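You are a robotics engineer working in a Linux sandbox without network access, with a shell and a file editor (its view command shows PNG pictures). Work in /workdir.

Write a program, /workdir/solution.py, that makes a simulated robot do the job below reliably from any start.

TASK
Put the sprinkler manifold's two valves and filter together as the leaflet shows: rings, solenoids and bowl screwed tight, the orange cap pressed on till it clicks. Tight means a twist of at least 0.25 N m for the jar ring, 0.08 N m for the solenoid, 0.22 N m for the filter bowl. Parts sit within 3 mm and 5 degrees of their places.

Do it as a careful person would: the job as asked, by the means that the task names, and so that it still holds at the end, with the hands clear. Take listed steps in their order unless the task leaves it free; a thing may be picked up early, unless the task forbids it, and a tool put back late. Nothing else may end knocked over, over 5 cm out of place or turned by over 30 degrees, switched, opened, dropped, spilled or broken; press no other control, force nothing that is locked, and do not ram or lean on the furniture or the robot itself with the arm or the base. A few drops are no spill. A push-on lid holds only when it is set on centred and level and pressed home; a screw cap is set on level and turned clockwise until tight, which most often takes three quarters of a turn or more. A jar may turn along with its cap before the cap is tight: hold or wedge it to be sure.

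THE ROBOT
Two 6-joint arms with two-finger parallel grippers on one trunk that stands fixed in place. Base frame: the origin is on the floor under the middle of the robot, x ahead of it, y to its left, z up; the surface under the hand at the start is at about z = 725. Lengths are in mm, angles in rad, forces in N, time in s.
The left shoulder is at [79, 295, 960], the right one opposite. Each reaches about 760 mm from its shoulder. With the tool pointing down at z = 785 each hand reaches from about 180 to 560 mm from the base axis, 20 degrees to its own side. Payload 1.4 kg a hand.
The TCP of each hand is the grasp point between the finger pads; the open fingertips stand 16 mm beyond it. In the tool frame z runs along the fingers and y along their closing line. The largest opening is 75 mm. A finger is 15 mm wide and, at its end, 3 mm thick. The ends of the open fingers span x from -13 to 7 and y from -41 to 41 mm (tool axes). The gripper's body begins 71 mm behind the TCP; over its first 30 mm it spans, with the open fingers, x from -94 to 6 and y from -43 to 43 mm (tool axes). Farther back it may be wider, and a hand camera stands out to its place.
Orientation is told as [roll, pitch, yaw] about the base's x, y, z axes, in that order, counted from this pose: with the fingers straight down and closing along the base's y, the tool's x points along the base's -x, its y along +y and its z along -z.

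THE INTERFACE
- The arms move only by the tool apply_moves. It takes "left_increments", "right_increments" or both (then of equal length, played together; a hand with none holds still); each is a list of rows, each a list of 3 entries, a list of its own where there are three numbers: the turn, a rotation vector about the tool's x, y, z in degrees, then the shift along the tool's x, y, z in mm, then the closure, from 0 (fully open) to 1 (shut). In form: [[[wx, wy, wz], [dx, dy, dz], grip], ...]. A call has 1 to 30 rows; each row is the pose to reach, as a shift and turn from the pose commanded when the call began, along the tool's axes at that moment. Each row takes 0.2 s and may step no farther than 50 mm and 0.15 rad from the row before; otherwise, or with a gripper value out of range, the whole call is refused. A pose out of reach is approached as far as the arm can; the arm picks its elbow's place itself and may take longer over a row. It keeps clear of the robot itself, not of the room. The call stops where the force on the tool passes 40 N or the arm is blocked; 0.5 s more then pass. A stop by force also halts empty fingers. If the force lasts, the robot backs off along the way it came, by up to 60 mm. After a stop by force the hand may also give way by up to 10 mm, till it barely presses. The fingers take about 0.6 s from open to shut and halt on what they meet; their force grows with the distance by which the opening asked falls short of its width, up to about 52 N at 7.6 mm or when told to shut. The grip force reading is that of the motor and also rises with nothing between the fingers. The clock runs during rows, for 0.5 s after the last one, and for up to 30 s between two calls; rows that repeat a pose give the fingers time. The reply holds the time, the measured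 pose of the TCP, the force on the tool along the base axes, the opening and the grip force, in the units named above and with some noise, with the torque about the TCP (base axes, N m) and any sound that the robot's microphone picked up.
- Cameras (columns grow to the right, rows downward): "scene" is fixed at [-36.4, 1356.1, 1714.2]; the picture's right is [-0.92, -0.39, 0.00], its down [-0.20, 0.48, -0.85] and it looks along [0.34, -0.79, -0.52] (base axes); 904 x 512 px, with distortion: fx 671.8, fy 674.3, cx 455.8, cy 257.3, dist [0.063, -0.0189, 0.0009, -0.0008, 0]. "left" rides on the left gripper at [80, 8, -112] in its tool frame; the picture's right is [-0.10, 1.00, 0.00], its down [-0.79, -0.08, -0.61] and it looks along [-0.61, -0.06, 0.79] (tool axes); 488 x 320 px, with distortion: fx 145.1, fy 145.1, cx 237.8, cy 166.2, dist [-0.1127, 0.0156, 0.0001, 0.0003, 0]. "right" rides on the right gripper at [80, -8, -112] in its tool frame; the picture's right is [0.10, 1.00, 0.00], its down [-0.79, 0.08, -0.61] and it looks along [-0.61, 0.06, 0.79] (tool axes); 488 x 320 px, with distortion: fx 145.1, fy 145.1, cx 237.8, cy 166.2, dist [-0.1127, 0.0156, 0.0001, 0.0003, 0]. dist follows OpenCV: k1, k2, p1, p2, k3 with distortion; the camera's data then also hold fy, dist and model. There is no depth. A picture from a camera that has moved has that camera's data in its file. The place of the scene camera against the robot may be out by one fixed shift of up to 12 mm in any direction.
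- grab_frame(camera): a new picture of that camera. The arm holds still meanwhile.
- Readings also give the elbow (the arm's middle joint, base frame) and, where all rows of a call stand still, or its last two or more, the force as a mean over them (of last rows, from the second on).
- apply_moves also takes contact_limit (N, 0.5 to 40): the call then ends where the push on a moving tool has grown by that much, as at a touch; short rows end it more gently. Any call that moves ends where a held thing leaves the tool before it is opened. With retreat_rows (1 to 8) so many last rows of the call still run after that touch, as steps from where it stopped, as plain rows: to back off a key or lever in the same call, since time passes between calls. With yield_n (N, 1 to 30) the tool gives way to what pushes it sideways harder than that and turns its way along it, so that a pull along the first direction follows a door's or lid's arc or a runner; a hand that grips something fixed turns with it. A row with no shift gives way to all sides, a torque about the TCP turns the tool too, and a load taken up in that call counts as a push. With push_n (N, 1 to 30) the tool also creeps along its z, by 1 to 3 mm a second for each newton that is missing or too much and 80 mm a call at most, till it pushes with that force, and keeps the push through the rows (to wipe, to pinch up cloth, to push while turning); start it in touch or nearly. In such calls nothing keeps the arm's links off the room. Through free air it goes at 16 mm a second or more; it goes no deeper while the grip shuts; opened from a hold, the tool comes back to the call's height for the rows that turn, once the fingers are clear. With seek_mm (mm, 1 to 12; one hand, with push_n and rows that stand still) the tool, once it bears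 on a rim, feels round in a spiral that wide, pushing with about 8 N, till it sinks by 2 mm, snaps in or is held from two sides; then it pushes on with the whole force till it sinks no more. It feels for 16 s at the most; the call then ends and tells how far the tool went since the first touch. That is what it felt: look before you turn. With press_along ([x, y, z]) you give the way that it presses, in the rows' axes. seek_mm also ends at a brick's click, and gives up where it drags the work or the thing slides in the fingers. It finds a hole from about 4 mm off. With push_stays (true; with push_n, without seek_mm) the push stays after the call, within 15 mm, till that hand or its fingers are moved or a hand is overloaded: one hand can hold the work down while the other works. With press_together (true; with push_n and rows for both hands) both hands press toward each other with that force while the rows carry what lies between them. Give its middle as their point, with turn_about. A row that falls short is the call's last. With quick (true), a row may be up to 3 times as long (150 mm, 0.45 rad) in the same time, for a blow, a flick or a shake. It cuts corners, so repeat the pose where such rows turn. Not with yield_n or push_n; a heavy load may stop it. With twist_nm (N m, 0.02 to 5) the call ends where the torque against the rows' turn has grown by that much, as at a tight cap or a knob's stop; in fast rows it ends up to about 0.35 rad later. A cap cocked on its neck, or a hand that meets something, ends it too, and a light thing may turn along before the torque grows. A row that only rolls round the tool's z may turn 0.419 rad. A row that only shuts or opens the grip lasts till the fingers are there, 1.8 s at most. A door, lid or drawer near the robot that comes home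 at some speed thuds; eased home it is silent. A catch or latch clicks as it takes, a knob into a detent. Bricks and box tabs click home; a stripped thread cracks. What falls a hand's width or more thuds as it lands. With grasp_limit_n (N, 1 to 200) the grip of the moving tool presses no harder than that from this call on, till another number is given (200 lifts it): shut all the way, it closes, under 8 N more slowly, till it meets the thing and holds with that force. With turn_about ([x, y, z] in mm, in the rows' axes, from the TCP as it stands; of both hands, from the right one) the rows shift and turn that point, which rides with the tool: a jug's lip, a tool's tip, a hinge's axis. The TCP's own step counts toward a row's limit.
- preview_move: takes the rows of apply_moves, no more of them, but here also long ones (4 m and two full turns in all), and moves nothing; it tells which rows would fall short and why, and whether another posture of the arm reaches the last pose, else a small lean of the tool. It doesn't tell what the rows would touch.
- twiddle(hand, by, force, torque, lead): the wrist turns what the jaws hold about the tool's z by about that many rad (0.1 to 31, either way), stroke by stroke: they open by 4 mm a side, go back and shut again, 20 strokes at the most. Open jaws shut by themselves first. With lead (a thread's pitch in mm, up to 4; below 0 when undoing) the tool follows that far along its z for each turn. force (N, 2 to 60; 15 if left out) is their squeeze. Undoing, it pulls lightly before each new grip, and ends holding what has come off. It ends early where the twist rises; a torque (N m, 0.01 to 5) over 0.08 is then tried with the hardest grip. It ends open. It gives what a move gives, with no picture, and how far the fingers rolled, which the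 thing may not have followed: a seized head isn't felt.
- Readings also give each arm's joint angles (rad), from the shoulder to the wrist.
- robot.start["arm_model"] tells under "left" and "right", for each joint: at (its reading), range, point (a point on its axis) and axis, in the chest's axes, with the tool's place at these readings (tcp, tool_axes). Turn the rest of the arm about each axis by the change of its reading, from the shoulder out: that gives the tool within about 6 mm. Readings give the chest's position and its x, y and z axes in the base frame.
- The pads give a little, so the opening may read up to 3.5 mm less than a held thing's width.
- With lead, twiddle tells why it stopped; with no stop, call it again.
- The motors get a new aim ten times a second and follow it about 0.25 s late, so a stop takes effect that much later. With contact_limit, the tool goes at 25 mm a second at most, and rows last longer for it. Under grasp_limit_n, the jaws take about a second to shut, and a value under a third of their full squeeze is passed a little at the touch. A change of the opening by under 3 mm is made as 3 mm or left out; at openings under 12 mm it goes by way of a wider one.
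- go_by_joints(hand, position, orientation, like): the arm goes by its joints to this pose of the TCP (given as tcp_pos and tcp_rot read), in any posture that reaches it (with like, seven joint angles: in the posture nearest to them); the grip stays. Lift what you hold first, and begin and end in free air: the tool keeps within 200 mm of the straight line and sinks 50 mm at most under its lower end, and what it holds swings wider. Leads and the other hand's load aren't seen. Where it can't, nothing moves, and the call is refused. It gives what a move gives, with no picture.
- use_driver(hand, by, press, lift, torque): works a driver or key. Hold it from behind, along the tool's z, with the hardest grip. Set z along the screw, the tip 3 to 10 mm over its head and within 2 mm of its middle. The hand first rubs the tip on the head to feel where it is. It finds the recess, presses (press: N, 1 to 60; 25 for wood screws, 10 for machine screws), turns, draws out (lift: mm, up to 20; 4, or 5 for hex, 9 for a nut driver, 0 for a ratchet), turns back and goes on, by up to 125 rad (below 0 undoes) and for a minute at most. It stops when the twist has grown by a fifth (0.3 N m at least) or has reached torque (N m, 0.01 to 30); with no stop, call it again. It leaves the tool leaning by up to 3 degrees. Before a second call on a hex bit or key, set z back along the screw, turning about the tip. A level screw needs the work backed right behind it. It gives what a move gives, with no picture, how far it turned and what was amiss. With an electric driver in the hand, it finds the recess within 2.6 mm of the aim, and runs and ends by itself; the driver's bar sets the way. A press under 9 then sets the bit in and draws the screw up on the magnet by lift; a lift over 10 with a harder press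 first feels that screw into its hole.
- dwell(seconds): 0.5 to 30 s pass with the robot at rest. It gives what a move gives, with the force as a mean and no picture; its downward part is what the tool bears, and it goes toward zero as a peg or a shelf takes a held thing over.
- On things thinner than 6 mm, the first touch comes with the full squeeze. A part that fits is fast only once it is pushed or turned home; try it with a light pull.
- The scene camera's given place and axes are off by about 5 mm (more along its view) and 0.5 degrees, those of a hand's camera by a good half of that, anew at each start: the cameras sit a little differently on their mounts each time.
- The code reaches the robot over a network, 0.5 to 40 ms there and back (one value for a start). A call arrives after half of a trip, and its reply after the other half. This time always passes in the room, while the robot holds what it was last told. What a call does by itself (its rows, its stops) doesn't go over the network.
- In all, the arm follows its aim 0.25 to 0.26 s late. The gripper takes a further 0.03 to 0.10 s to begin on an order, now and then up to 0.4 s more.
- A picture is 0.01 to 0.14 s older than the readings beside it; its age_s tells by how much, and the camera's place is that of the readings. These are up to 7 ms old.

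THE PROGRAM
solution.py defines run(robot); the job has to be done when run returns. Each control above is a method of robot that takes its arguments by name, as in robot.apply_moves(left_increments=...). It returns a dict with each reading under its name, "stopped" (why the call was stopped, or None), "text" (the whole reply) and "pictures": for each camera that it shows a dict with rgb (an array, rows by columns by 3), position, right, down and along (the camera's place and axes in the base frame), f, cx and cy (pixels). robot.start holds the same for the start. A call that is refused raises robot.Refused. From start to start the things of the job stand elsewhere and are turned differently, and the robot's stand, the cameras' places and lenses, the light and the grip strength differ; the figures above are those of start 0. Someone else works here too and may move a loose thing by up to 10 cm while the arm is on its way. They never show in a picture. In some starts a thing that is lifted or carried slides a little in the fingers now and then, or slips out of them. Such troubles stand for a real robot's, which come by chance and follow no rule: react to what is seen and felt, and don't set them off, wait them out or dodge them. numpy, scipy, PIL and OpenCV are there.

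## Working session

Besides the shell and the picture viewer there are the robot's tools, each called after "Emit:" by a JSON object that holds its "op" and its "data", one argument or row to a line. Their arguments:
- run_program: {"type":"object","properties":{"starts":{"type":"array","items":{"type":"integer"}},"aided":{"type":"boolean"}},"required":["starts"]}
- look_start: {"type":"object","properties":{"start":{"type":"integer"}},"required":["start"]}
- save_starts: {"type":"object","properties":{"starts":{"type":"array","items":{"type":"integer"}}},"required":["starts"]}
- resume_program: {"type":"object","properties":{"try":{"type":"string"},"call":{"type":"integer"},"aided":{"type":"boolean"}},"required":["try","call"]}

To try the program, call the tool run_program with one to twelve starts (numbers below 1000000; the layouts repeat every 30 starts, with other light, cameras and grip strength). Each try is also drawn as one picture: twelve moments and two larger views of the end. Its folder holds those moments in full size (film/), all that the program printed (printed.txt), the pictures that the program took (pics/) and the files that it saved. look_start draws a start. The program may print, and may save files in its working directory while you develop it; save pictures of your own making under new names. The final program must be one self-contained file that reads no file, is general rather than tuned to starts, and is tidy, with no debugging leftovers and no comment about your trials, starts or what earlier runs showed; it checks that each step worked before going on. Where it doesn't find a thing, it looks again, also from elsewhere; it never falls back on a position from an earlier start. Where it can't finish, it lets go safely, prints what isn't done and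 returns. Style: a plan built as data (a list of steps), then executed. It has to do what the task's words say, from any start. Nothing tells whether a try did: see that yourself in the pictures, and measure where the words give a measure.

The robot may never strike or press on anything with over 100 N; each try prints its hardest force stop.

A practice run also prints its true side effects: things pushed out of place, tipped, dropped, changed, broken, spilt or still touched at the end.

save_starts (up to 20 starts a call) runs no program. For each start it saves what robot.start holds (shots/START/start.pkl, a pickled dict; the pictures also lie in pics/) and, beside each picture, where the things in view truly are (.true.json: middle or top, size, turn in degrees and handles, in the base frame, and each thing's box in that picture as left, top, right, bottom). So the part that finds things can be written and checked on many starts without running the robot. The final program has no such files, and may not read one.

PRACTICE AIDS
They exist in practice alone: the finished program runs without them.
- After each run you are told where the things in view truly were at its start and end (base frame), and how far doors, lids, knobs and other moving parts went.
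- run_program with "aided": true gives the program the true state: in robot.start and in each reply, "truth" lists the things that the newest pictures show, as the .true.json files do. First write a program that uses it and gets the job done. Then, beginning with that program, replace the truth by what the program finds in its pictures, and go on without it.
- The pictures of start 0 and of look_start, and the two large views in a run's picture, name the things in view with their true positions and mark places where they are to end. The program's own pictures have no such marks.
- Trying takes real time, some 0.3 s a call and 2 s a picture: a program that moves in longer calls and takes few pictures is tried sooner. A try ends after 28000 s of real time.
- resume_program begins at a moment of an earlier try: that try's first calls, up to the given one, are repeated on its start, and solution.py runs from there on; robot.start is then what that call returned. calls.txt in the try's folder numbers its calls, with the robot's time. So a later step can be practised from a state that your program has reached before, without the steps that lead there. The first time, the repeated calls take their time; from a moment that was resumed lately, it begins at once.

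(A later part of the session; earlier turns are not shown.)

```bash
cd /workdir; cat src/k_job.py src/g_finding.py
```

```text
# ---------------------------------------------------------------- the job

def valve_steps(port):
    return [Step(DIAPHRAGM, port, Narrow(50, 21, -4 * DEG, 8), 35.3),
            Step(SPRING, port, Narrow(61.3, 5, 10 * DEG), 55, (DIAPHRAGM,)),
            Step(BONNET, port, Narrow(50, 21, -4 * DEG), 46.3),
            Step(RING, port, Narrow(74.6, 16.5, 5 * DEG, 15), 48, (BONNET,), screw, 39.5, .25, 3),
            Step(PLUNGER, port, Narrow(83.3, 4), 77.2, (BONNET,)),
            Step(SOLENOID, port, Narrow(107.2, 4), 88.3, (BONNET, PLUNGER), screw, 83.5, .08, 1.5)]


PLAN = [step for pair in zip(valve_steps("middle valve"), valve_steps("right valve")) for step in pair] + [
    Step(GASKET, "filter", Narrow(50, 20, 12 * DEG), 49, (), push_down, 36.8),
    Step(SCREEN, "filter", Narrow(50, 13, -5 * DEG), 42),
    Step(BOWL, "filter", Narrow(50, 20, 2.5 * DEG), 48.7, (), screw, 39.5, .22, 3),
    Step(CAP, "filter", Narrow(130.5, 7.5, 8 * DEG), 126, (BOWL,), snap_on, 119.5)]


def examine(bench, step, part):
    """Measure a part in its pictures; tell whether it is there."""
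    finder = Finder(bench, part.kind, [Evidence(view, bench, (part,)) for view in part.views], (part,))
    finds = finder.around(part.pose)
    if step.misfit(bench, part.pose)[0] < 30:
        finds += [finder.judge(step.pose(bench, height), spread(1 * DEG, (.8, .8, 1.5)))
                  for height in np.arange(step.home or step.rest, step.rest + 4, 3)]
    best = max(finds, key=lambda find: find.worth)
    found(bench, part, best, part.views, "examine", finds, step)  #dbg
    if best.likely:
        part.pose = best.pose
    return best.likely


def locate(bench, step):
    """The part for a step, seen from close by. If it isn't where it was, it is sought near there
    and then all over the bench."""
    refuted, surveys = [], 0
    while len(refuted) < 6:
        loose = [part for part in bench.parts if part.kind is step.kind and not part.port]
        if bench.missing(step.kind) and surveys < (1 if loose else 3):
            search_bench(bench, refuted)
            surveys += 1
            continue
        if not loose:
            break
        part = min(loose, key=lambda part: min(step.misfit(bench, part.pose)[0], 35))
        if part.views and examine(bench, step, part) and step.is_placed(bench, part):
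            return part
        part.views = bench.look_closely(part.middle)
        if examine(bench, step, part):
            return part
        bench.parts.remove(part)
        refuted.append(part)
        take_stock(bench, part.views, [step.kind], refuted)
    raise Missing(f"the {step.kind.name} is not to be found")


def put_in(bench, step, leg):
    """Set the held part in its place and let go of it; it keeps pictures of the result."""
    arm, part, insertion = leg.arm, leg.arm.part, Insertion(bench, step, leg.arm, leg.put)
    insertion.approach()
    if part.kind.soft:
        insertion.hook()
    else:
        insertion.insert()
    if step.fasten is screw:
        for watcher in insertion.arms[1:]:
            bench.park(watcher)
        arm.through(arc(arm.aim, insertion.point, 0, 30 * DEG))
    elif step.fasten is snap_on:
        press(arm, insertion.point, range(5, 31, 5))
    let_go(arm)
    bench.loosen(.4)
    withdraw(bench, arm)
    part.views = [bench.look(each) for each in (insertion.arms[:1] if step.fasten is screw else insertion.arms)]


def bring(bench, step, part):
    """Carry a part to its place, or as far toward it as one grip allows."""
    leg = step.plan_leg(bench, part)
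    if leg is None:
        return dislodge(bench, step, part)
    origin = part.pose
    take(bench, part, leg)
    try:
        put_in(bench, step, leg) if leg.last else set_down(bench, leg)
    except Trouble as trouble:
        note("put back", trouble)  #dbg
        if leg.arm.part:
            set_down(bench, replace(leg, put=leg.take, target=origin))
        raise trouble


def dislodge(bench, step, part):
    """Do something about a part that cannot be taken as it lies."""
    if part.kind.soft and norm(part.middle - carry(bench.board, GASKET_STAND)) < 15:
        unseat(bench, part)
    elif part.kind.soft and step.misfit(bench, part.pose)[0] < 8:
        push_down(bench, step, part)
    else:
        bench.parts.sort(key=lambda other: other is part)
        shove(bench, part)


def shove(bench, part):
    raise Trouble(f"no way to take the {part.kind.name}")


def free_hands(bench):
    """Put down what is still held, open the fingers and draw the hands back from whatever they are at."""
    for arm in bench.arms:
        with suppress(Trouble):
            if arm.part:
                pose = arm.pose @ arm.hold
                floor = bench.on_top(carry(pose, part_balls(arm.part.kind)[:, :3]))[:, 2].max()
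                arm.straight(moved(arm.aim, (lowered(arm.part.kind, pose, floor) - pose)[:3, 3]), 8, contact_limit=12)
        with suppress(Trouble):
            if arm.part:
                let_go(arm)
            elif arm.closure > 1 - (arm["opening"] - 2) / FULL_OPENING:
                arm.set_opening(open_width(arm["opening"] / 2 + 1))
            if bench.room(arm, arm.readings[None], bench.obstacles())[0] < 8 or arm.reply["stopped"]:
                withdraw(bench, arm)


def carry_out(bench, step):
    """Look at the part and make the next move with it, again and again, till the step is seen to be done."""
    idle, lowest, last = 0, np.inf, None
    for _ in range(12):
        part = None
        try:
            part = locate(bench, step)
            height = step.misfit(bench, part.pose)[2]
            note("STEP", part.kind.name, step.port, np.array(step.misfit(bench, part.pose)) * [1, 57.3, 1], idle)  #dbg
            if step.is_done(bench, part):
                part.pose, part.port, part.views = step.pose(bench, step.home or step.rest), step.port, []
                return
            idle, lowest = (idle + 1, lowest) if height > lowest - 1 else (0, height)
            if step.fasten and step.is_placed(bench, part) and (idle < 2 or height < step.rest - 2.5):
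                part.views = []
                step.fasten(bench, step, part)
            else:
                idle, lowest = 0, np.inf
                bring(bench, step, part)
        except Missing:
            raise
        except (Trouble, bench.robot.Refused) as trouble:
            print(f"{step.kind.name}, {step.port}: {trouble}")
            troubled(bench, step, trouble)  #dbg
            last = trouble
            bench.loosen(1.5)
            if isinstance(trouble, Slipped):
                part.pose = frame(EYE, bench.on_top(part.middle[None])[0])
            for each in bench.parts:
                each.views = []
            free_hands(bench)
    raise Trouble(last or f"the {step.kind.name} does not stay in its place")


def run(robot):
    bench, steps = Bench(robot), list(PLAN)
    try:
        search_bench(bench)
        while steps:
            carry_out(bench, steps[0])
            steps.pop(0)
    except (Trouble, robot.Refused) as trouble:
        print(f"Given up: {trouble}. Not done:", "; ".join(f"{step.kind.name} ({step.port})" for step in steps))
    free_hands(bench)
    for arm in bench.arms:
        with suppress(Trouble):
            bench.park(arm)
    if not steps:
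        print("The valves and the filter are put together.")
# ---------------------------------------------------------------- finding parts

TONES = np.array([[1 / 3, .707, .408], [1 / 3, 0, -.816], [1 / 3, -.707, .408]], np.float32)
TINT = np.float32([-.1, .16, -.02])         # what the wood's glow does to the tones of a flank
SEARCHED = ((-340, 235), (-385, 370))       # in the board's frame


def tones(colours):
    """Brightness and two axes of hue; light and shade change only the first."""
    return np.log(np.maximum(colours, 0).astype(np.float32) + 12) @ TONES


def bell(offsets, sigma):
    return np.exp((offsets / np.float32(sigma)) ** 2 @ np.float32([-.5] * 3))


def blurred(image, width):
    return cv2.GaussianBlur(image, None, width)


class Evidence:
    """What a picture shows beyond the bare bench."""

    def __init__(self, view, bench, sought):
        self.view, self.seen = view, tones(view.image)
        self.rays = view.rays(view.pixels(2))
        depth, colours, owners = (self.image(a) for a in cast(
            placed(bench.board, TABLE) + bench.fixture(*sought), view.eye, self.rays))
        self.depth, self.weight = np.minimum(depth, 1e4), np.isfinite(colours[..., 0]).astype(np.float32)
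        seen, bare = cv2.resize(self.seen, None, None, .5, .5, cv2.INTER_AREA), tones(np.nan_to_num(colours))
        # The table's and the board's own tones follow the picture, with its blotches and soft shadows.
        close = (depth < 500) & (self.weight > 0)
        for owner in (0, 1):
            area = (owners == owner)[..., None].astype(np.float32)
            if (close & (owners == owner)).any():
                bare += area * np.median((seen - bare)[close & (owners == owner)], 0)
            for width, sigma in ((10, (.35, .04, .035)), (5, (.2, .035, .03)), (2.5, (.1, .03, .025))):
                alike = area * bell(seen - bare, sigma)[..., None]
                bare += area * blurred(alike * (seen - bare), width) / (blurred(alike, width)[..., None] + .03)
        bare, built = blurred(self.enlarged(bare), .7), cv2.dilate(np.float32(owners > 1), np.ones((3, 3)))
        steep = np.hypot(*np.gradient(bare, axis=(0, 1))) * 1.2
        sigma = steep + np.float32([.07, .03, .025]) + self.enlarged(built)[..., None] * np.float32([.25, .04, .03])
        offsets = self.seen - bare
        self.bare = (bell(offsets, sigma) + .02 * bell(offsets + np.float32(.2 * X), sigma * np.float32([3, 1.5, 1.5]))) / sigma.prod(-1)
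        even = np.exp(-(cv2.dilate(norm(steep), np.ones((5, 5))) / .05) ** 2)
        self.mirrored = .3 * even * bell(offsets + np.float32(.3 * X), (.17, .07, .05))
        self.weight *= 1 - .5 * built
        self.cover(view.hands + bench.scenery(*sought)[1:] + placed(bench.board, SURROUNDINGS))

    def image(self, values):
        return values.reshape(*self.view.size // 2, *values.shape[1:]).swapaxes(0, 1).astype(np.float32)

    def enlarged(self, image):
        return cv2.resize(image.astype(np.float32), tuple(self.view.size))

    def cover(self, bodies):
        """Known things hide what is behind them, and their own pixels tell nothing more."""
        depth = cv2.erode(self.image(cast(bodies, self.view.eye, self.rays)[0]), np.ones((3, 3)))
        self.weight[depth < self.depth + 10] = 0
        self.depth = np.minimum(self.depth, depth)

    def maps(self, colours):
        """How much each pixel speaks for each colour, from -1 to 1; the last map is for their absence."""
        maps = []
        for colour in colours:
            mirror = np.isnan(colour[0])
            tone = tones(np.array(STEEL if mirror else colour) * .85)
            vivid = norm(tone[1:])
            hue = turn(X, np.arctan2(tone[2], tone[1])).astype(np.float32)
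            offsets, sigma = self.seen - tone * np.float32([1, .88, .88]), (.3, .05 + .22 * vivid, .04 + .05 * vivid)
            odds = (500 * bell(offsets @ hue, sigma) + 250 * bell((offsets - TINT) @ hue, sigma) + 3) / (self.bare + 8)
            maps.append(np.log(odds + mirror * (12 + 2000 * self.mirrored) / (self.bare + 8) ** .6))
        best = np.maximum(np.max(maps, 0), 0)
        maps = np.tanh(np.float32(maps + [-best]) / 3) - np.float32([.12 * np.minimum(best - m, best) for m in maps] + [0 * best])
        return maps * self.enlarged(self.weight)


class Sprites:
    """Evenly spread points of a shape's visible surface, for each angle between its axis and the
    line of sight. Every third point lies just outside the outline."""
    STEP = 10 * DEG

    def __init__(self, shape):
        self.colours = np.array(list({str(colour): colour for colour in shape.colours}.values()))
        size, rows = shape.radius + 7, []
        plane = (np.arange(6000)[:, None] * [.754878, .56984] % 1 * 2 - 1) * size
        for camera in turn(Y, np.arange(19) * self.STEP):
            eye, rays = 250 * camera[:, 2], unit(np.insert(plane, 2, -250, 1) @ camera.T)
            depth, colours, _ = shape.cast(eye + shape.middle, rays)
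            hit = np.isfinite(depth)
            halo = abs(KDTree(plane[hit]).query(plane)[0] - 5) < 2
            some = np.c_[np.flatnonzero(hit)[:128].reshape(-1, 2), np.flatnonzero(halo)[:64]].ravel()
            paints = norm(np.nan_to_num(colours[some, None]) - np.nan_to_num(self.colours)).argmin(1)
            rows.append((eye + rays[some] * np.where(hit, depth, 250)[some, None],
                         np.where(hit[some], paints, len(self.colours)), hit.mean() * 4 * size ** 2))
        self.points, paints, self.areas = (np.array(column) for column in zip(*rows))
        # A polished flank mirrors the floor when it stands and the lamps when it lies.
        self.paints = np.array([np.where(np.isnan(np.r_[self.colours[:, 0], 0])[paints], 0, paints), paints])

    @staticmethod
    @cache
    def of(kind):
        return Sprites(kind.shape)


@dataclass
class Find:
    pose: np.ndarray
    area: float             # of it that the pictures show
    quality: float          # the mean evidence of the colours there
    share: float            # of the outline that meets an edge
    ease: float             # how readily a part would stay in that pose

    @property
    def worth(self):
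        return self.area * (self.quality + .12) * self.share ** 2 * self.ease

    @property
    def likely(self):
        return self.quality > .07 and self.share > .14 or self.ease > 1 and self.quality > -.1 and self.share > .35


class Finder:
    """Looks for one kind of part in some pictures."""

    def __init__(self, bench, kind, pictures, sought=()):
        self.bench, self.kind, self.sprites, self.others = bench, kind, Sprites.of(kind), bench.all_but(*sought)
        self.levels = [lowered(kind, turned_over(kind, frame()))] + resting_poses(kind)
        self.maps = [(picture, picture.maps(self.sprites.colours)) for picture in pictures]

    def middle(self, pose):
        return carry(pose, self.kind.shape.middle)

    def nearest(self, point):
        """The pictures that show a point best, with their maps."""
        def distance(picture):
            pixel, far = picture.view.project(point), norm(point - picture.view.eye)
            free = picture.view.shows(pixel) and picture.view.sample(pixel / 2, picture.depth) > far - 30
            return far + 1e3 * (not free)
        return sorted(self.maps, key=lambda pair: distance(pair[0]))[:5]

    def weigh(self, maps, poses, count):
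        """The evidence for each pose, and the area that it comes from."""
        middles, axes = poses[:, :3] @ np.r_[self.kind.shape.middle, 1], poses[:, :3, 2]
        upright, total, area = (abs(axes[:, 2]) > .8).astype(int), 0, 0
        for picture, stack in maps:
            view = picture.view
            sight = unit(view.eye - middles)
            k = np.round(angle_between(sight, axes) / Sprites.STEP).astype(int)
            aside = unit(np.cross(axes, sight))
            points = middles[:, None] + self.sprites.points[k, :count] @ np.stack([np.cross(aside, axes), aside, axes], 1)
            pixels = view.project(points)
            halved = pixels / 2 - .25
            shown = view.shows(pixels) & (view.sample(halved, picture.depth) > norm(points - view.eye) - 6)
            pixels[..., 1] += self.sprites.paints[upright, k, :count] * stack.shape[1]
            size = 1.5 * self.sprites.areas[k] * (200 / norm(view.eye - middles)) ** 2
            total = total + size * (shown * view.sample(pixels, stack.reshape(-1, stack.shape[2]))).mean(1)
            area = area + size / 1.5 * (shown * view.sample(halved, picture.weight)).mean(1)
        return total, area

    def spots(self, count):
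        """The places on the floor above which the pictures agree most on the part's colours."""
        cell = np.clip(self.kind.radius / 2, 2.5, 6)
        xs, ys = (np.arange(*span, cell) for span in SEARCHED)
        floor = self.bench.on_floor(carry(self.bench.board, np.stack(grid(xs, ys, [0]), 1)))
        top = self.bench.on_top(floor)
        floor = np.where(top[:, 2:] > floor[:, 2:] + 15, top, floor)
        points = floor + np.linspace(3, max(self.kind.length - 1, 11), 4)[:, None, None] * Z
        total, weight = np.zeros(points.shape[:2]), np.full(points.shape[:2], .3)
        for picture, stack in self.maps:
            view = picture.view
            far = norm(points - view.eye)
            near = far < 480
            pixels = view.project(points[near])
            counts = view.shows(pixels) * (view.sample(pixels / 2, picture.depth) > far[near] - 6) * (200 / far[near]) ** 2
            total[near] += counts * view.sample(pixels, stack[:-1].max(0))
            weight[near] += counts
        worth = (np.maximum(total / weight, 0) ** 2).sum(0).reshape(len(xs), -1)
        worth = (blurred(worth, .6 * self.kind.radius / cell) - .7 * blurred(worth, 2 * self.kind.radius / cell)).ravel()
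        for _ in range(count):
            spot = floor[worth.argmax()]
            worth[norm((floor - spot)[:, :2]) < .8 * self.kind.shape.radius] = -np.inf
            yield spot

    def refine(self, maps, pose, doubt):
        middle = self.middle(pose)
        x, _ = search(lambda xs: self.weigh(maps, twist(xs, middle) @ pose, 75)[0], np.zeros(6), doubt, 6, 96,
                      self.bench.random)
        return twist(x, middle) @ pose

    def ease(self, pose):
        """1 on the level floor, less if it leans on something or on nothing, 0 inside something."""
        points = carry(pose, part_balls(self.kind)[:, :3])
        floors = self.bench.on_floor(points)[:, 2]
        tilt, height = angle_between(pose[:3, 2], Z), pose[2, 3] - floors[0]
        if np.ptp(floors) < 1 and any(abs(angle_between(rest[:3, 2], Z) - tilt) < 2 * DEG and abs(rest[2, 3] - height) < 1
                                      for rest in self.levels):
            return 1
        room = gaps(self.others, points, 1)
        leans = np.ptp(floors) > 1 or (room[points[:, 2] > floors + 4.5] < 2.5).any()
        return 0 if room.min() < -4 else .85 if leans else .55

    def judge(self, pose, doubt=None):
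        """Lay a pose on the pictures' edges and weigh it. A pose that comes with its doubt is an expected one."""
        maps, ease = self.nearest(self.middle(pose)), self.ease(pose) if doubt is None else 1.1
        if doubt is None:
            doubt = spread((1e-4, 1e-4, 3 * DEG), (1.5, 1.5, .2)) if ease == 1 else spread(3 * DEG, 1.5)
        motion, _, share = fit_bodies([picture.view for picture, _ in maps], [(self.kind.shape, pose)], self.others,
                                      self.middle(pose), doubt, (3, 2) if len(maps) > 2 else (5, 3))
        pose = motion @ pose
        (score,), (area,) = self.weigh(maps, pose[None], 192)
        if self.kind.reversible and pose[2, 2] < 0:
            pose = turned_over(self.kind, pose)
        return Find(pose, area, score / (area + .2 * self.sprites.areas.mean()), share, ease)

    def judge_best(self, maps, poses):
        scores, areas = self.weigh(maps, np.array(poses), 192)
        scores *= [self.ease(pose) > 0 for pose in poses]
        return [self.judge(pose) for pose, score, area in zip(poses, scores, areas)
                if score > max(.7 * scores.max(), .06 * area)]

    def rests(self, spot):
        """The ways to rest near a spot, with their scores."""
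        kind, steps = self.kind, np.linspace(-.8, .8, 9) * self.kind.shape.radius
        rests = self.levels[:2] + [frame(turn(Z, heading)) @ pose for pose in self.levels[2:] for heading in ROLLS[::3]]
        places = self.bench.on_floor(spot + np.stack(grid(steps, steps, [0]), 1))
        raised = self.bench.on_top(places)
        places = np.vstack([places, raised[raised[:, 2] > places[:, 2] + 1]])
        poses = moved(np.array(rests)[:, None], places).reshape(-1, 4, 4)
        return poses, self.weigh(self.nearest(spot + kind.shape.middle), poses, 30)[0]

    def best_of(self, poses, scores):
        """The finds that can be made of some rough poses, lying level or leaning on something."""
        kind, maps, guesses = self.kind, self.nearest(self.middle(poses[scores.argmax()])), []
        slide = spread(0, (1 - Z) * kind.shape.radius / 6)
        for _ in range(4):
            pose = poses[scores.argmax()]
            cosines = poses[:, :3, 2] @ pose[:3, 2]
            scores = np.where((abs(cosines) if kind.reversible else cosines) > .77, -np.inf, scores)
            pose = self.refine(maps, pose, spread((0, 0, 12 * DEG), 0) + slide)
            guesses += [pose, self.refine(maps, pose, spread(12 * DEG, (2.5, 2.5, 4)) + slide)]
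        return self.judge_best(maps, guesses)

    def around(self, pose):
        """The finds at and near a pose."""
        maps = self.nearest(self.middle(pose))
        strays = [self.refine(maps, pose, spread(turns * DEG, shifts)) for turns, shifts in ((5, 2), (12, 4), (25, 6))]
        return [self.judge(pose)] + self.judge_best(maps, strays) + self.best_of(*self.rests(self.middle(pose)))

    def anywhere(self, count):
        """The finds at the likeliest places."""
        places, finds = [], []
        for poses, scores in sorted(map(self.rests, self.spots(24)), key=lambda pair: -pair[1].max()):
            place = self.middle(poses[scores.argmax()])
            if len(places) < count and scores.max() > 0 and all(norm(place - p) > 1.5 * self.kind.radius for p in places):
                places.append(place)
                finds += self.best_of(poses, scores)
        return finds


def take_stock(bench, views, kinds, refuted=()):
    """List the parts that are missing and that the pictures show, but not at places where they were sought in vain."""
    pictures = [Evidence(view, bench, ()) for view in views]
    for kind in kinds:
        finds = Finder(bench, kind, pictures).anywhere(bench.missing(kind) + 3) if bench.missing(kind) else []
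        for find in sorted(finds, key=lambda find: -find.worth):
            part = Part(kind, find.pose)
            taken = [p.middle for p in (*bench.parts, *refuted) if p.kind is kind]
            if find.likely and bench.missing(kind) and all(norm(part.middle - p) > 1.5 * kind.radius for p in taken):
                bench.parts.append(part)
                found(bench, part, find, views, "stock")  #dbg
                for picture in pictures:
                    picture.cover([part.body])


def search_bench(bench, refuted=()):
    """Survey the bench and list all loose parts anew."""
    views = bench.survey()
    bench.parts, bench.surveyed = [part for part in bench.parts if part.port], True
    take_stock(bench, views, KINDS, refuted)
```

```bash
cd /workdir; cat src/c_model.py src/d_vision.py
```

```text
# ---------------------------------------------------------------- the bench and the parts

WOOD, CLOTH, PLATE, CLEAT = (185, 150, 100), (105, 125, 102), (62, 66, 76), (160, 112, 68)
HOUSING, PIPE, LABEL, PEG = (42, 46, 42), (205, 203, 198), (175, 170, 160), (150, 112, 70)
RED, WHITE, GREY, GREEN = (165, 52, 42), (200, 200, 195), (105, 108, 112), (42, 100, 55)
BLACK, YELLOW, MESH, ORANGE = (36, 36, 36), (200, 165, 25), (120, 106, 76), (205, 95, 25)
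BLUE, STEEL, HOLE, RUST = (40, 75, 145), (165, 165, 162), (14, 14, 14), (125, 52, 8)
SHADE, MIRROR = (50, 52, 55), (np.nan,) * 3

# The board's frame has its origin in the middle of its top; the manifold's frame is the same
# when it stands midway between its cleats.
BOARD_TOP, BOARD_HALF, BOARD_THICK = 737, (140, 325), 12
PORTS = {"middle valve": (40, 0), "right valve": (40, -86), "filter": (40, 86)}
PEGS = [(-92, 128, 4.7, 6.2), (-92, 80, 4.7, 6.2), (-92, -87.8, 4.1, 13.5),
        (-92, -149.8, 4.1, 13.5), (-8, -286.2, 9.1, 9)]
GASKET_STAND = (-8, -212, 8)


def board_bodies():
    (x, y), here = BOARD_HALF, frame()
    bodies = [(Box((-x, x), (-y, y), (-BOARD_THICK, 0), WOOD, (40, 90, 1)), here),
              (Box((-23.8, -13), (-30, 30), (0, 5.8), CLEAT, (4, 14, 2)), here)]
    bodies += [(Box((15.3, 75.3), (123 * s, 133.8 * s), (0, 5.8), CLEAT, (14, 4, 2)), here)
               for s in (1, -1)]
    bodies += [(Lathe([(r, 0, PEG), (r, h), (0, h)], 12, 2), shift(x, y)) for x, y, r, h in PEGS]
    socket = Lathe([(8.3, 0, PEG), (8.3, 8.3), (4.1, 8.3, (50, 35, 20)), (4.1, 0), (0, 0)], 16, 2)
    stand = Lathe([(22.5, 0, PEG), (22.5, 8), (19.8, 8), (19.8, 12, CLEAT), (0, 12)], 24, 1)
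    return bodies + [(socket, shift(-92, 22)), (socket, shift(-92, -26)),
                     (stand, shift(*GASKET_STAND[:2]))]


VALVE = Lathe([(24.8, 5, HOUSING), (24.8, 50), (21.4, 50), (21.4, 43), (15.4, 43, HOLE), (15.4, 30),
               (8.8, 30), (8.8, 34.8, (130, 130, 128)), (4.6, 34.8, HOLE), (0, 34.8)])
FILTER_HEAD = Lathe([(20.1, 5, HOUSING), (20.1, 33), (24.4, 33), (24.4, 37), (20.1, 37), (20.1, 50),
                     (13.1, 50, HOLE), (13.1, 20), (0, 20)])
MOUTHS = {name: (FILTER_HEAD if name == "filter" else VALVE, shift(*place)) for name, place in PORTS.items()}


def manifold_bodies():
    outlet = Lathe([(0, 0, HOUSING), (14, 0), (14, 11), (12.5, 11), (12.5, 75)], 24)
    pipe = [(0, -109, PIPE), (16, -109)]
    for start in (-64.4, 21.6):
        pipe += [(16, start), (12.6, start), (12.6, start + 42.8), (16, start + 42.8)]
    pipe = Lathe(pipe + [(16, 107.7), (0, 107.7)], 20, 8)
    bodies = [(Box((-12, 102), (-122, 122), (0, 5), PLATE, (25, 50, 1)), frame()),
              (pipe, frame(turn(X, -90 * DEG), (86.3, 0, 21)))]
    for name, (x, y) in PORTS.items():
        bodies += [MOUTHS[name],
                   (outlet, frame(turn(Y, 90 * DEG), (-9.7, y, 21))),
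                   (Box((-6.6, 2.2), (y - 35.2, y - 16.6), (5, 5.2), LABEL, (4, 6, 1)), frame())]
    return bodies


BOARD, MANIFOLD = board_bodies(), manifold_bodies()
TABLE = [(Box((-350, 330), (-600, 600), (-60, -BOARD_THICK), CLOTH), frame())]
# Room that is left to the leaflet behind the board and to the tray and the cloths beside it.
SURROUNDINGS = [(Box((0, 30), (-245, 260), (0, 320)), frame(turn(Y, 15 * DEG), (148, 0, -12))),
                (Box((-200, 200), (345, 650), (-12, 35)), frame()),
                (Box((-200, 300), (-650, -385), (-12, 20)), frame()),
                (Box((-136, 108), (-590, -372), (-12, 50)), frame())]


@dataclass(eq=False)
class Kind:
    """A kind of part. Its frame has the origin at its foot and z along its axis."""
    name: str
    count: int
    shape: Lathe
    bands: tuple                # where it may be held: (radius, from z, to z)
    squeeze: float              # N
    reversible: bool = False    # both ends are alike
    soft: bool = False

    @property
    def length(self):
        return 2 * self.shape.middle[2]

    @property
    def radius(self):
        return self.shape.corners[:, 0].max()


DIAPHRAGM = Kind("diaphragm", 2, Lathe([
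    (0, 0, WHITE), (9, 0), (9, 8, RED), (20.9, 8), (20.9, 11), (9.6, 11, WHITE), (9.6, 19.3),
    (4.55, 19.3), (4.55, 26), (0, 26)]), ((9.6, 11, 19.3),), 15)
SPRING = Kind("spring", 2, Lathe([
    (5.3, 0, STEEL), (6.8, 0), (6.8, 18), (5.3, 18), (5.3, 0)], 24), ((6.8, 0, 18),), 12, True)
BONNET = Kind("bonnet", 2, Lathe([
    (0, 20, SHADE), (13, 20), (13, 0, GREY), (20.9, 0), (20.9, 6), (16.3, 6), (16.3, 28.3),
    (12.4, 28.3), (12.4, 46), (8.2, 46, SHADE), (8.2, 37, HOLE), (0, 37)]),
    ((16.3, 6, 28.3), (12.4, 28.3, 46)), 30)
RING = Kind("jar ring", 2, Lathe([
    (25.3, 0, GREEN), (29.4, 0), (29.4, 17.5), (16.9, 17.5), (16.9, 15, (20, 45, 25)), (25.3, 15),
    (25.3, 0)]), ((29.4, 0, 17.5),), 28)
PLUNGER = Kind("plunger", 2, Lathe([
    (0, 0, STEEL), (3, 0), (4, 1, MIRROR), (4, 29, STEEL), (3, 30), (0, 30)], 16),
    ((4, 1, 29),), 45, True)
SOLENOID = Kind("solenoid", 2, Lathe([
    (0, 6, HOLE), (4.4, 6), (4.4, 0, BLACK), (7.4, 0), (7.4, 8.5), (12.55, 8.5),
    (12.55, 20.4, YELLOW), (12.55, 37, BLACK), (12.55, 46), (0, 46)], 32), ((12.55, 8.5, 46),), 25)
GASKET = Kind("gasket", 1, Lathe([
    (20.5, 0, BLUE), (25.1, 0), (25.1, 3.8), (20.5, 3.8), (20.5, 0)]), (), 15, True, True)
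SCREEN = Kind("filter screen", 1, Lathe([
    (9.9, 0, YELLOW), (12.65, 0), (12.65, 7), (12.3, 7, MESH), (12.3, 63, YELLOW), (12.65, 63),
    (12.65, 70), (9.9, 70, SHADE), (9.9, 0)], 32, 8), ((12.65, 0, 70),), 30, True)
BOWL = Kind("filter bowl", 1, Lathe([
    (0, 70, HOLE), (16, 70), (16, 15), (21, 15), (21, 0, BLACK), (24.1, 0), (24.1, 17.8), (18.9, 17.8),
    (18.9, 78), (15, 80), (7.5, 80), (7.5, 91), (0, 91)], 40, 8), ((18.9, 17.8, 78),), 40)
CAP = Kind("orange cap", 1, Lathe([
    (0, 12, RUST), (7.8, 12), (7.8, 0, ORANGE), (11.8, 0), (11.8, 15), (0, 15)], 32),
    ((11.8, 0, 15),), 35)
KINDS = [RING, DIAPHRAGM, CAP, GASKET, BONNET, BOWL, SOLENOID, SCREEN, SPRING, PLUNGER]     # the plainest first


@dataclass(eq=False)
class Part:
    kind: Kind
    pose: np.ndarray
    port: str = None            # where it is fitted
    tight: bool = False
    views: list = field(default_factory=list)   # pictures of it where it lies now

    @property
    def body(self):
        return self.kind.shape, self.pose

    @property
    def middle(self):
        return carry(self.pose, self.kind.shape.middle)

    @property
    def axis(self):
        return self.pose[:3, 2]
# ---------------------------------------------------------------- pictures and edges

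class View:
    """A picture with its lens and the pose of its camera."""

    def __init__(self, picture):
        self.image = picture["rgb"].astype(np.float32)
        self.size = np.array(self.image.shape[1::-1])
        self.focal = np.array([picture["f"], picture.get("fy", picture["f"])])
        self.centre = np.array([picture["cx"], picture["cy"]])
        self.distortion = np.array(picture.get("dist", np.zeros(5)), float)
        u, _, v = np.linalg.svd(np.array([picture[k] for k in ("right", "down", "along")]).T)
        self.pose = frame(u @ v, picture["position"])
        self.hands = []         # the bodies of the robot that may be in the way

    @property
    def eye(self):
        return self.pose[:3, 3]

    def project(self, points):
        local = (points - self.eye) @ self.pose[:3, :3]
        x, y = (local[..., i] / np.maximum(local[..., 2], 1e-3) for i in (0, 1))
        (k1, k2, p1, p2, k3), (fx, fy), (cx, cy) = self.distortion, self.focal, self.centre
        rr = x * x + y * y
        gain = 1 + rr * (k1 + rr * (k2 + rr * k3)) + 2 * (p2 * x + p1 * y)
        pixels = np.stack([(x * gain + rr * p2) * fx + cx, (y * gain + rr * p1) * fy + cy], -1)
        pixels[(abs(x) * fx > .75 * self.size[0]) | (abs(y) * fy > .75 * self.size[1])] = -999
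        return pixels

    def rays(self, pixels):
        x = ((pixels - self.centre) / self.focal).reshape(-1, 1, 2)
        x = cv2.undistortPointsIter(x, EYE, self.distortion, None, None, (1, 20, 0))[:, 0]
        return unit(np.c_[x, np.ones(len(x))]) @ self.pose[:3, :3].T

    def shows(self, pixels, border=2):
        inside = (pixels > border) & (pixels < self.size - 1 - border)
        return inside[..., 0] & inside[..., 1]

    def sample(self, pixels, image=None):
        image = self.image if image is None else image
        count = pixels.size // 2
        rows = np.resize(pixels.astype(np.float32), (-(-count // 1024), 1024, 2))
        values = cv2.remap(image, rows, None, cv2.INTER_LINEAR, borderMode=cv2.BORDER_REPLICATE)
        return values.reshape((-1,) + image.shape[2:])[:count].reshape(pixels.shape[:-1] + image.shape[2:])

    def pixels(self, step):
        return np.stack(grid(*(np.arange(step / 2 - .5, n, step) for n in self.size)), 1)

    def balance(self, bodies):
        """Take out the colour cast: the board, the first of the bodies, is to look like wood."""
        pixels = self.pixels(8)
        colours = self.sample(pixels)[cast(bodies + self.hands, self.eye, self.rays(pixels))[2] == 0]
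        colours = colours[colours[:, 0] > 1.2 * colours[:, 2]]
        if len(colours) > 20:
            self.image = self.image * (WOOD / np.median(colours, 0)).astype(np.float32)


class Edges:
    """Points of a model's outline, each with the places across it where the picture has an edge."""
    STEP = .5

    def __init__(self, view, points, directions, lengths, reach, colours):
        """colours are those expected on the two sides, NaN where they aren't known."""
        self.view, self.points = view, points
        self.pixels, tangents, scale = self.project(view, points, directions)
        self.normals = tangents[:, ::-1] * [1, -1]
        self.weights = np.minimum(lengths * scale, 6) / 3
        half = int(reach / self.STEP)
        steps = np.arange(-half - 4, half + 5)[:, None] * self.STEP
        line = self.pixels[:, None] + steps * self.normals[:, None]
        aside = (np.clip(self.weights, .3, 1.5)[:, None] * tangents)[:, None]
        seen = (view.sample(line) + view.sample(line + aside) + view.sample(line - aside)) / 3
        change, expected = seen[:, 6:-2] - seen[:, 2:-6], colours[1] - colours[0]
        known = ~np.isnan(expected[:, :1])
        size = norm(change)
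        agreeing = np.where(known, (change * unit(np.nan_to_num(expected))[:, None]).sum(2), size)
        strength = np.maximum(agreeing, 0) ** 2 / (size + 1e-6)
        ratio = np.log((np.stack([seen[:, :-8], seen[:, 8:]]) + 12) / (colours[:, :, None] + 12))
        light = ratio.mean(-1, keepdims=True)
        unlike = np.nan_to_num((light[..., 0] / .55) ** 2 + (norm(ratio - light) / .25) ** 2).sum(0)
        a, b, c = strength[:, :-2], strength[:, 1:-1], strength[:, 2:]
        faint = 6 + .15 * np.where(known, norm(expected)[:, None], 40)
        quality = np.where((b >= a) & (b > c), b * b / (b * b + faint ** 2) / (1 + unlike[:, 1:-1] / 2), 0)
        best = np.argsort(-quality, axis=1)[:, :4]
        fine = np.clip((a - c) / 2 / np.minimum(a - 2 * b + c, -1e-6), -.5, .5)
        self.offsets = (best + 1 - half + np.take_along_axis(fine, best, 1)) * self.STEP
        self.quality = np.take_along_axis(quality, best, 1)

    @staticmethod
    def project(view, points, directions):
        pixels = view.project(points)
        step = (view.project(points + .1 * directions) - pixels) * 10
        return pixels, unit(step), norm(step)

    def slopes(self, centre):
        """How far each point moves across its edge as the model twists about the centre."""
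        push = np.stack([((self.view.project(self.points + .1 * axis) - self.pixels) * self.normals).sum(1)
                         for axis in EYE], 1) * 10
        return np.c_[np.cross(self.points - centre, push), push]


def find_edges(view, bodies, others, reach, above=-np.inf):
    """Look for the visible outline of the bodies, up to reach pixels from where it should be."""
    pieces = []
    for i, (shape, pose) in enumerate(bodies):
        points, directions, lengths = shape.outline(carry(inverse(pose), view.eye))
        pieces.append((carry(pose, points), directions @ pose[:3, :3].T, lengths, np.full(len(points), i)))
    points, directions, lengths, owners = (np.concatenate(p) for p in zip(*pieces))
    pixels, tangents, scale = Edges.project(view, points, directions)
    everything, distance = bodies + others + view.hands, norm(points - view.eye)
    keep = np.flatnonzero(view.shows(pixels, 4) & (lengths * scale > .25) & (points[:, 2] > above))
    keep = keep[cast(everything, view.eye, unit(points[keep] - view.eye))[0] > distance[keep] - 1.5]
    if len(keep) < 3:
        return None
    across = .8 * tangents[keep, ::-1] * [1, -1]
    depth, colours, seen = cast(everything, view.eye, view.rays(np.r_[pixels[keep] - across, pixels[keep] + across]))
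    depth, colours, seen = depth.reshape(2, -1), colours.reshape(2, -1, 3), seen.reshape(2, -1)
    hidden = ((seen >= len(bodies)) & (depth < distance[keep] - 3)).any(0)
    useful = (seen == owners[keep]).any(0) & ~hidden & ~(norm(colours[1] - colours[0]) < 12)
    if useful.sum() < 3:
        return None
    keep = keep[useful]
    edges = Edges(view, points[keep], directions[keep], lengths[keep], reach, colours[:, useful])
    edges.owners = owners[keep]
    return edges


def fit_edges(edge_sets, slopes, prior, covariance, reach):
    """The motion that best lays the outlines on their edges, the pictures' information about it
    and the share of the outline that found an edge."""
    offsets, quality, weights = (np.concatenate([getattr(e, name) for e in edge_sets])
                                 for name in ("offsets", "quality", "weights"))
    stiffness, x = np.linalg.inv(covariance), np.zeros(len(prior))
    for width in np.repeat(np.geomspace(reach / 2, .7, 5), 3):
        miss = offsets - (slopes @ x)[:, None]
        belief = quality * np.exp(-.5 * (miss / width) ** 2)
        belief *= weights[:, None] * np.sqrt(quality) / (belief.sum(1, keepdims=True) + .08)
        information = slopes.T @ (slopes * belief.sum(1)[:, None]) / width ** 2
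        pull = slopes.T @ (belief * miss).sum(1) / width ** 2 + stiffness @ (prior - x)
        x = x + np.linalg.solve(information + stiffness, pull)
    return x, information, belief.sum() / weights.sum()


def fit_bodies(views, bodies, others, centre, covariance, reaches=(5, 3), **options):
    """The motion about the centre that lays the bodies on their edges in the views."""
    motion, information, share = frame(), np.zeros((6, 6)), 0.
    for reach in reaches:
        found = [find_edges(view, placed(motion, bodies), others, reach, **options) for view in views]
        found = [edges for edges in found if edges]
        if not found:
            break
        middle = carry(motion, centre)
        x, information, share = fit_edges(found, np.vstack([e.slopes(middle) for e in found]),
                                          untwist(inverse(motion), middle), covariance, reach)
        motion = twist(x, middle) @ motion
    return motion, information, share
```

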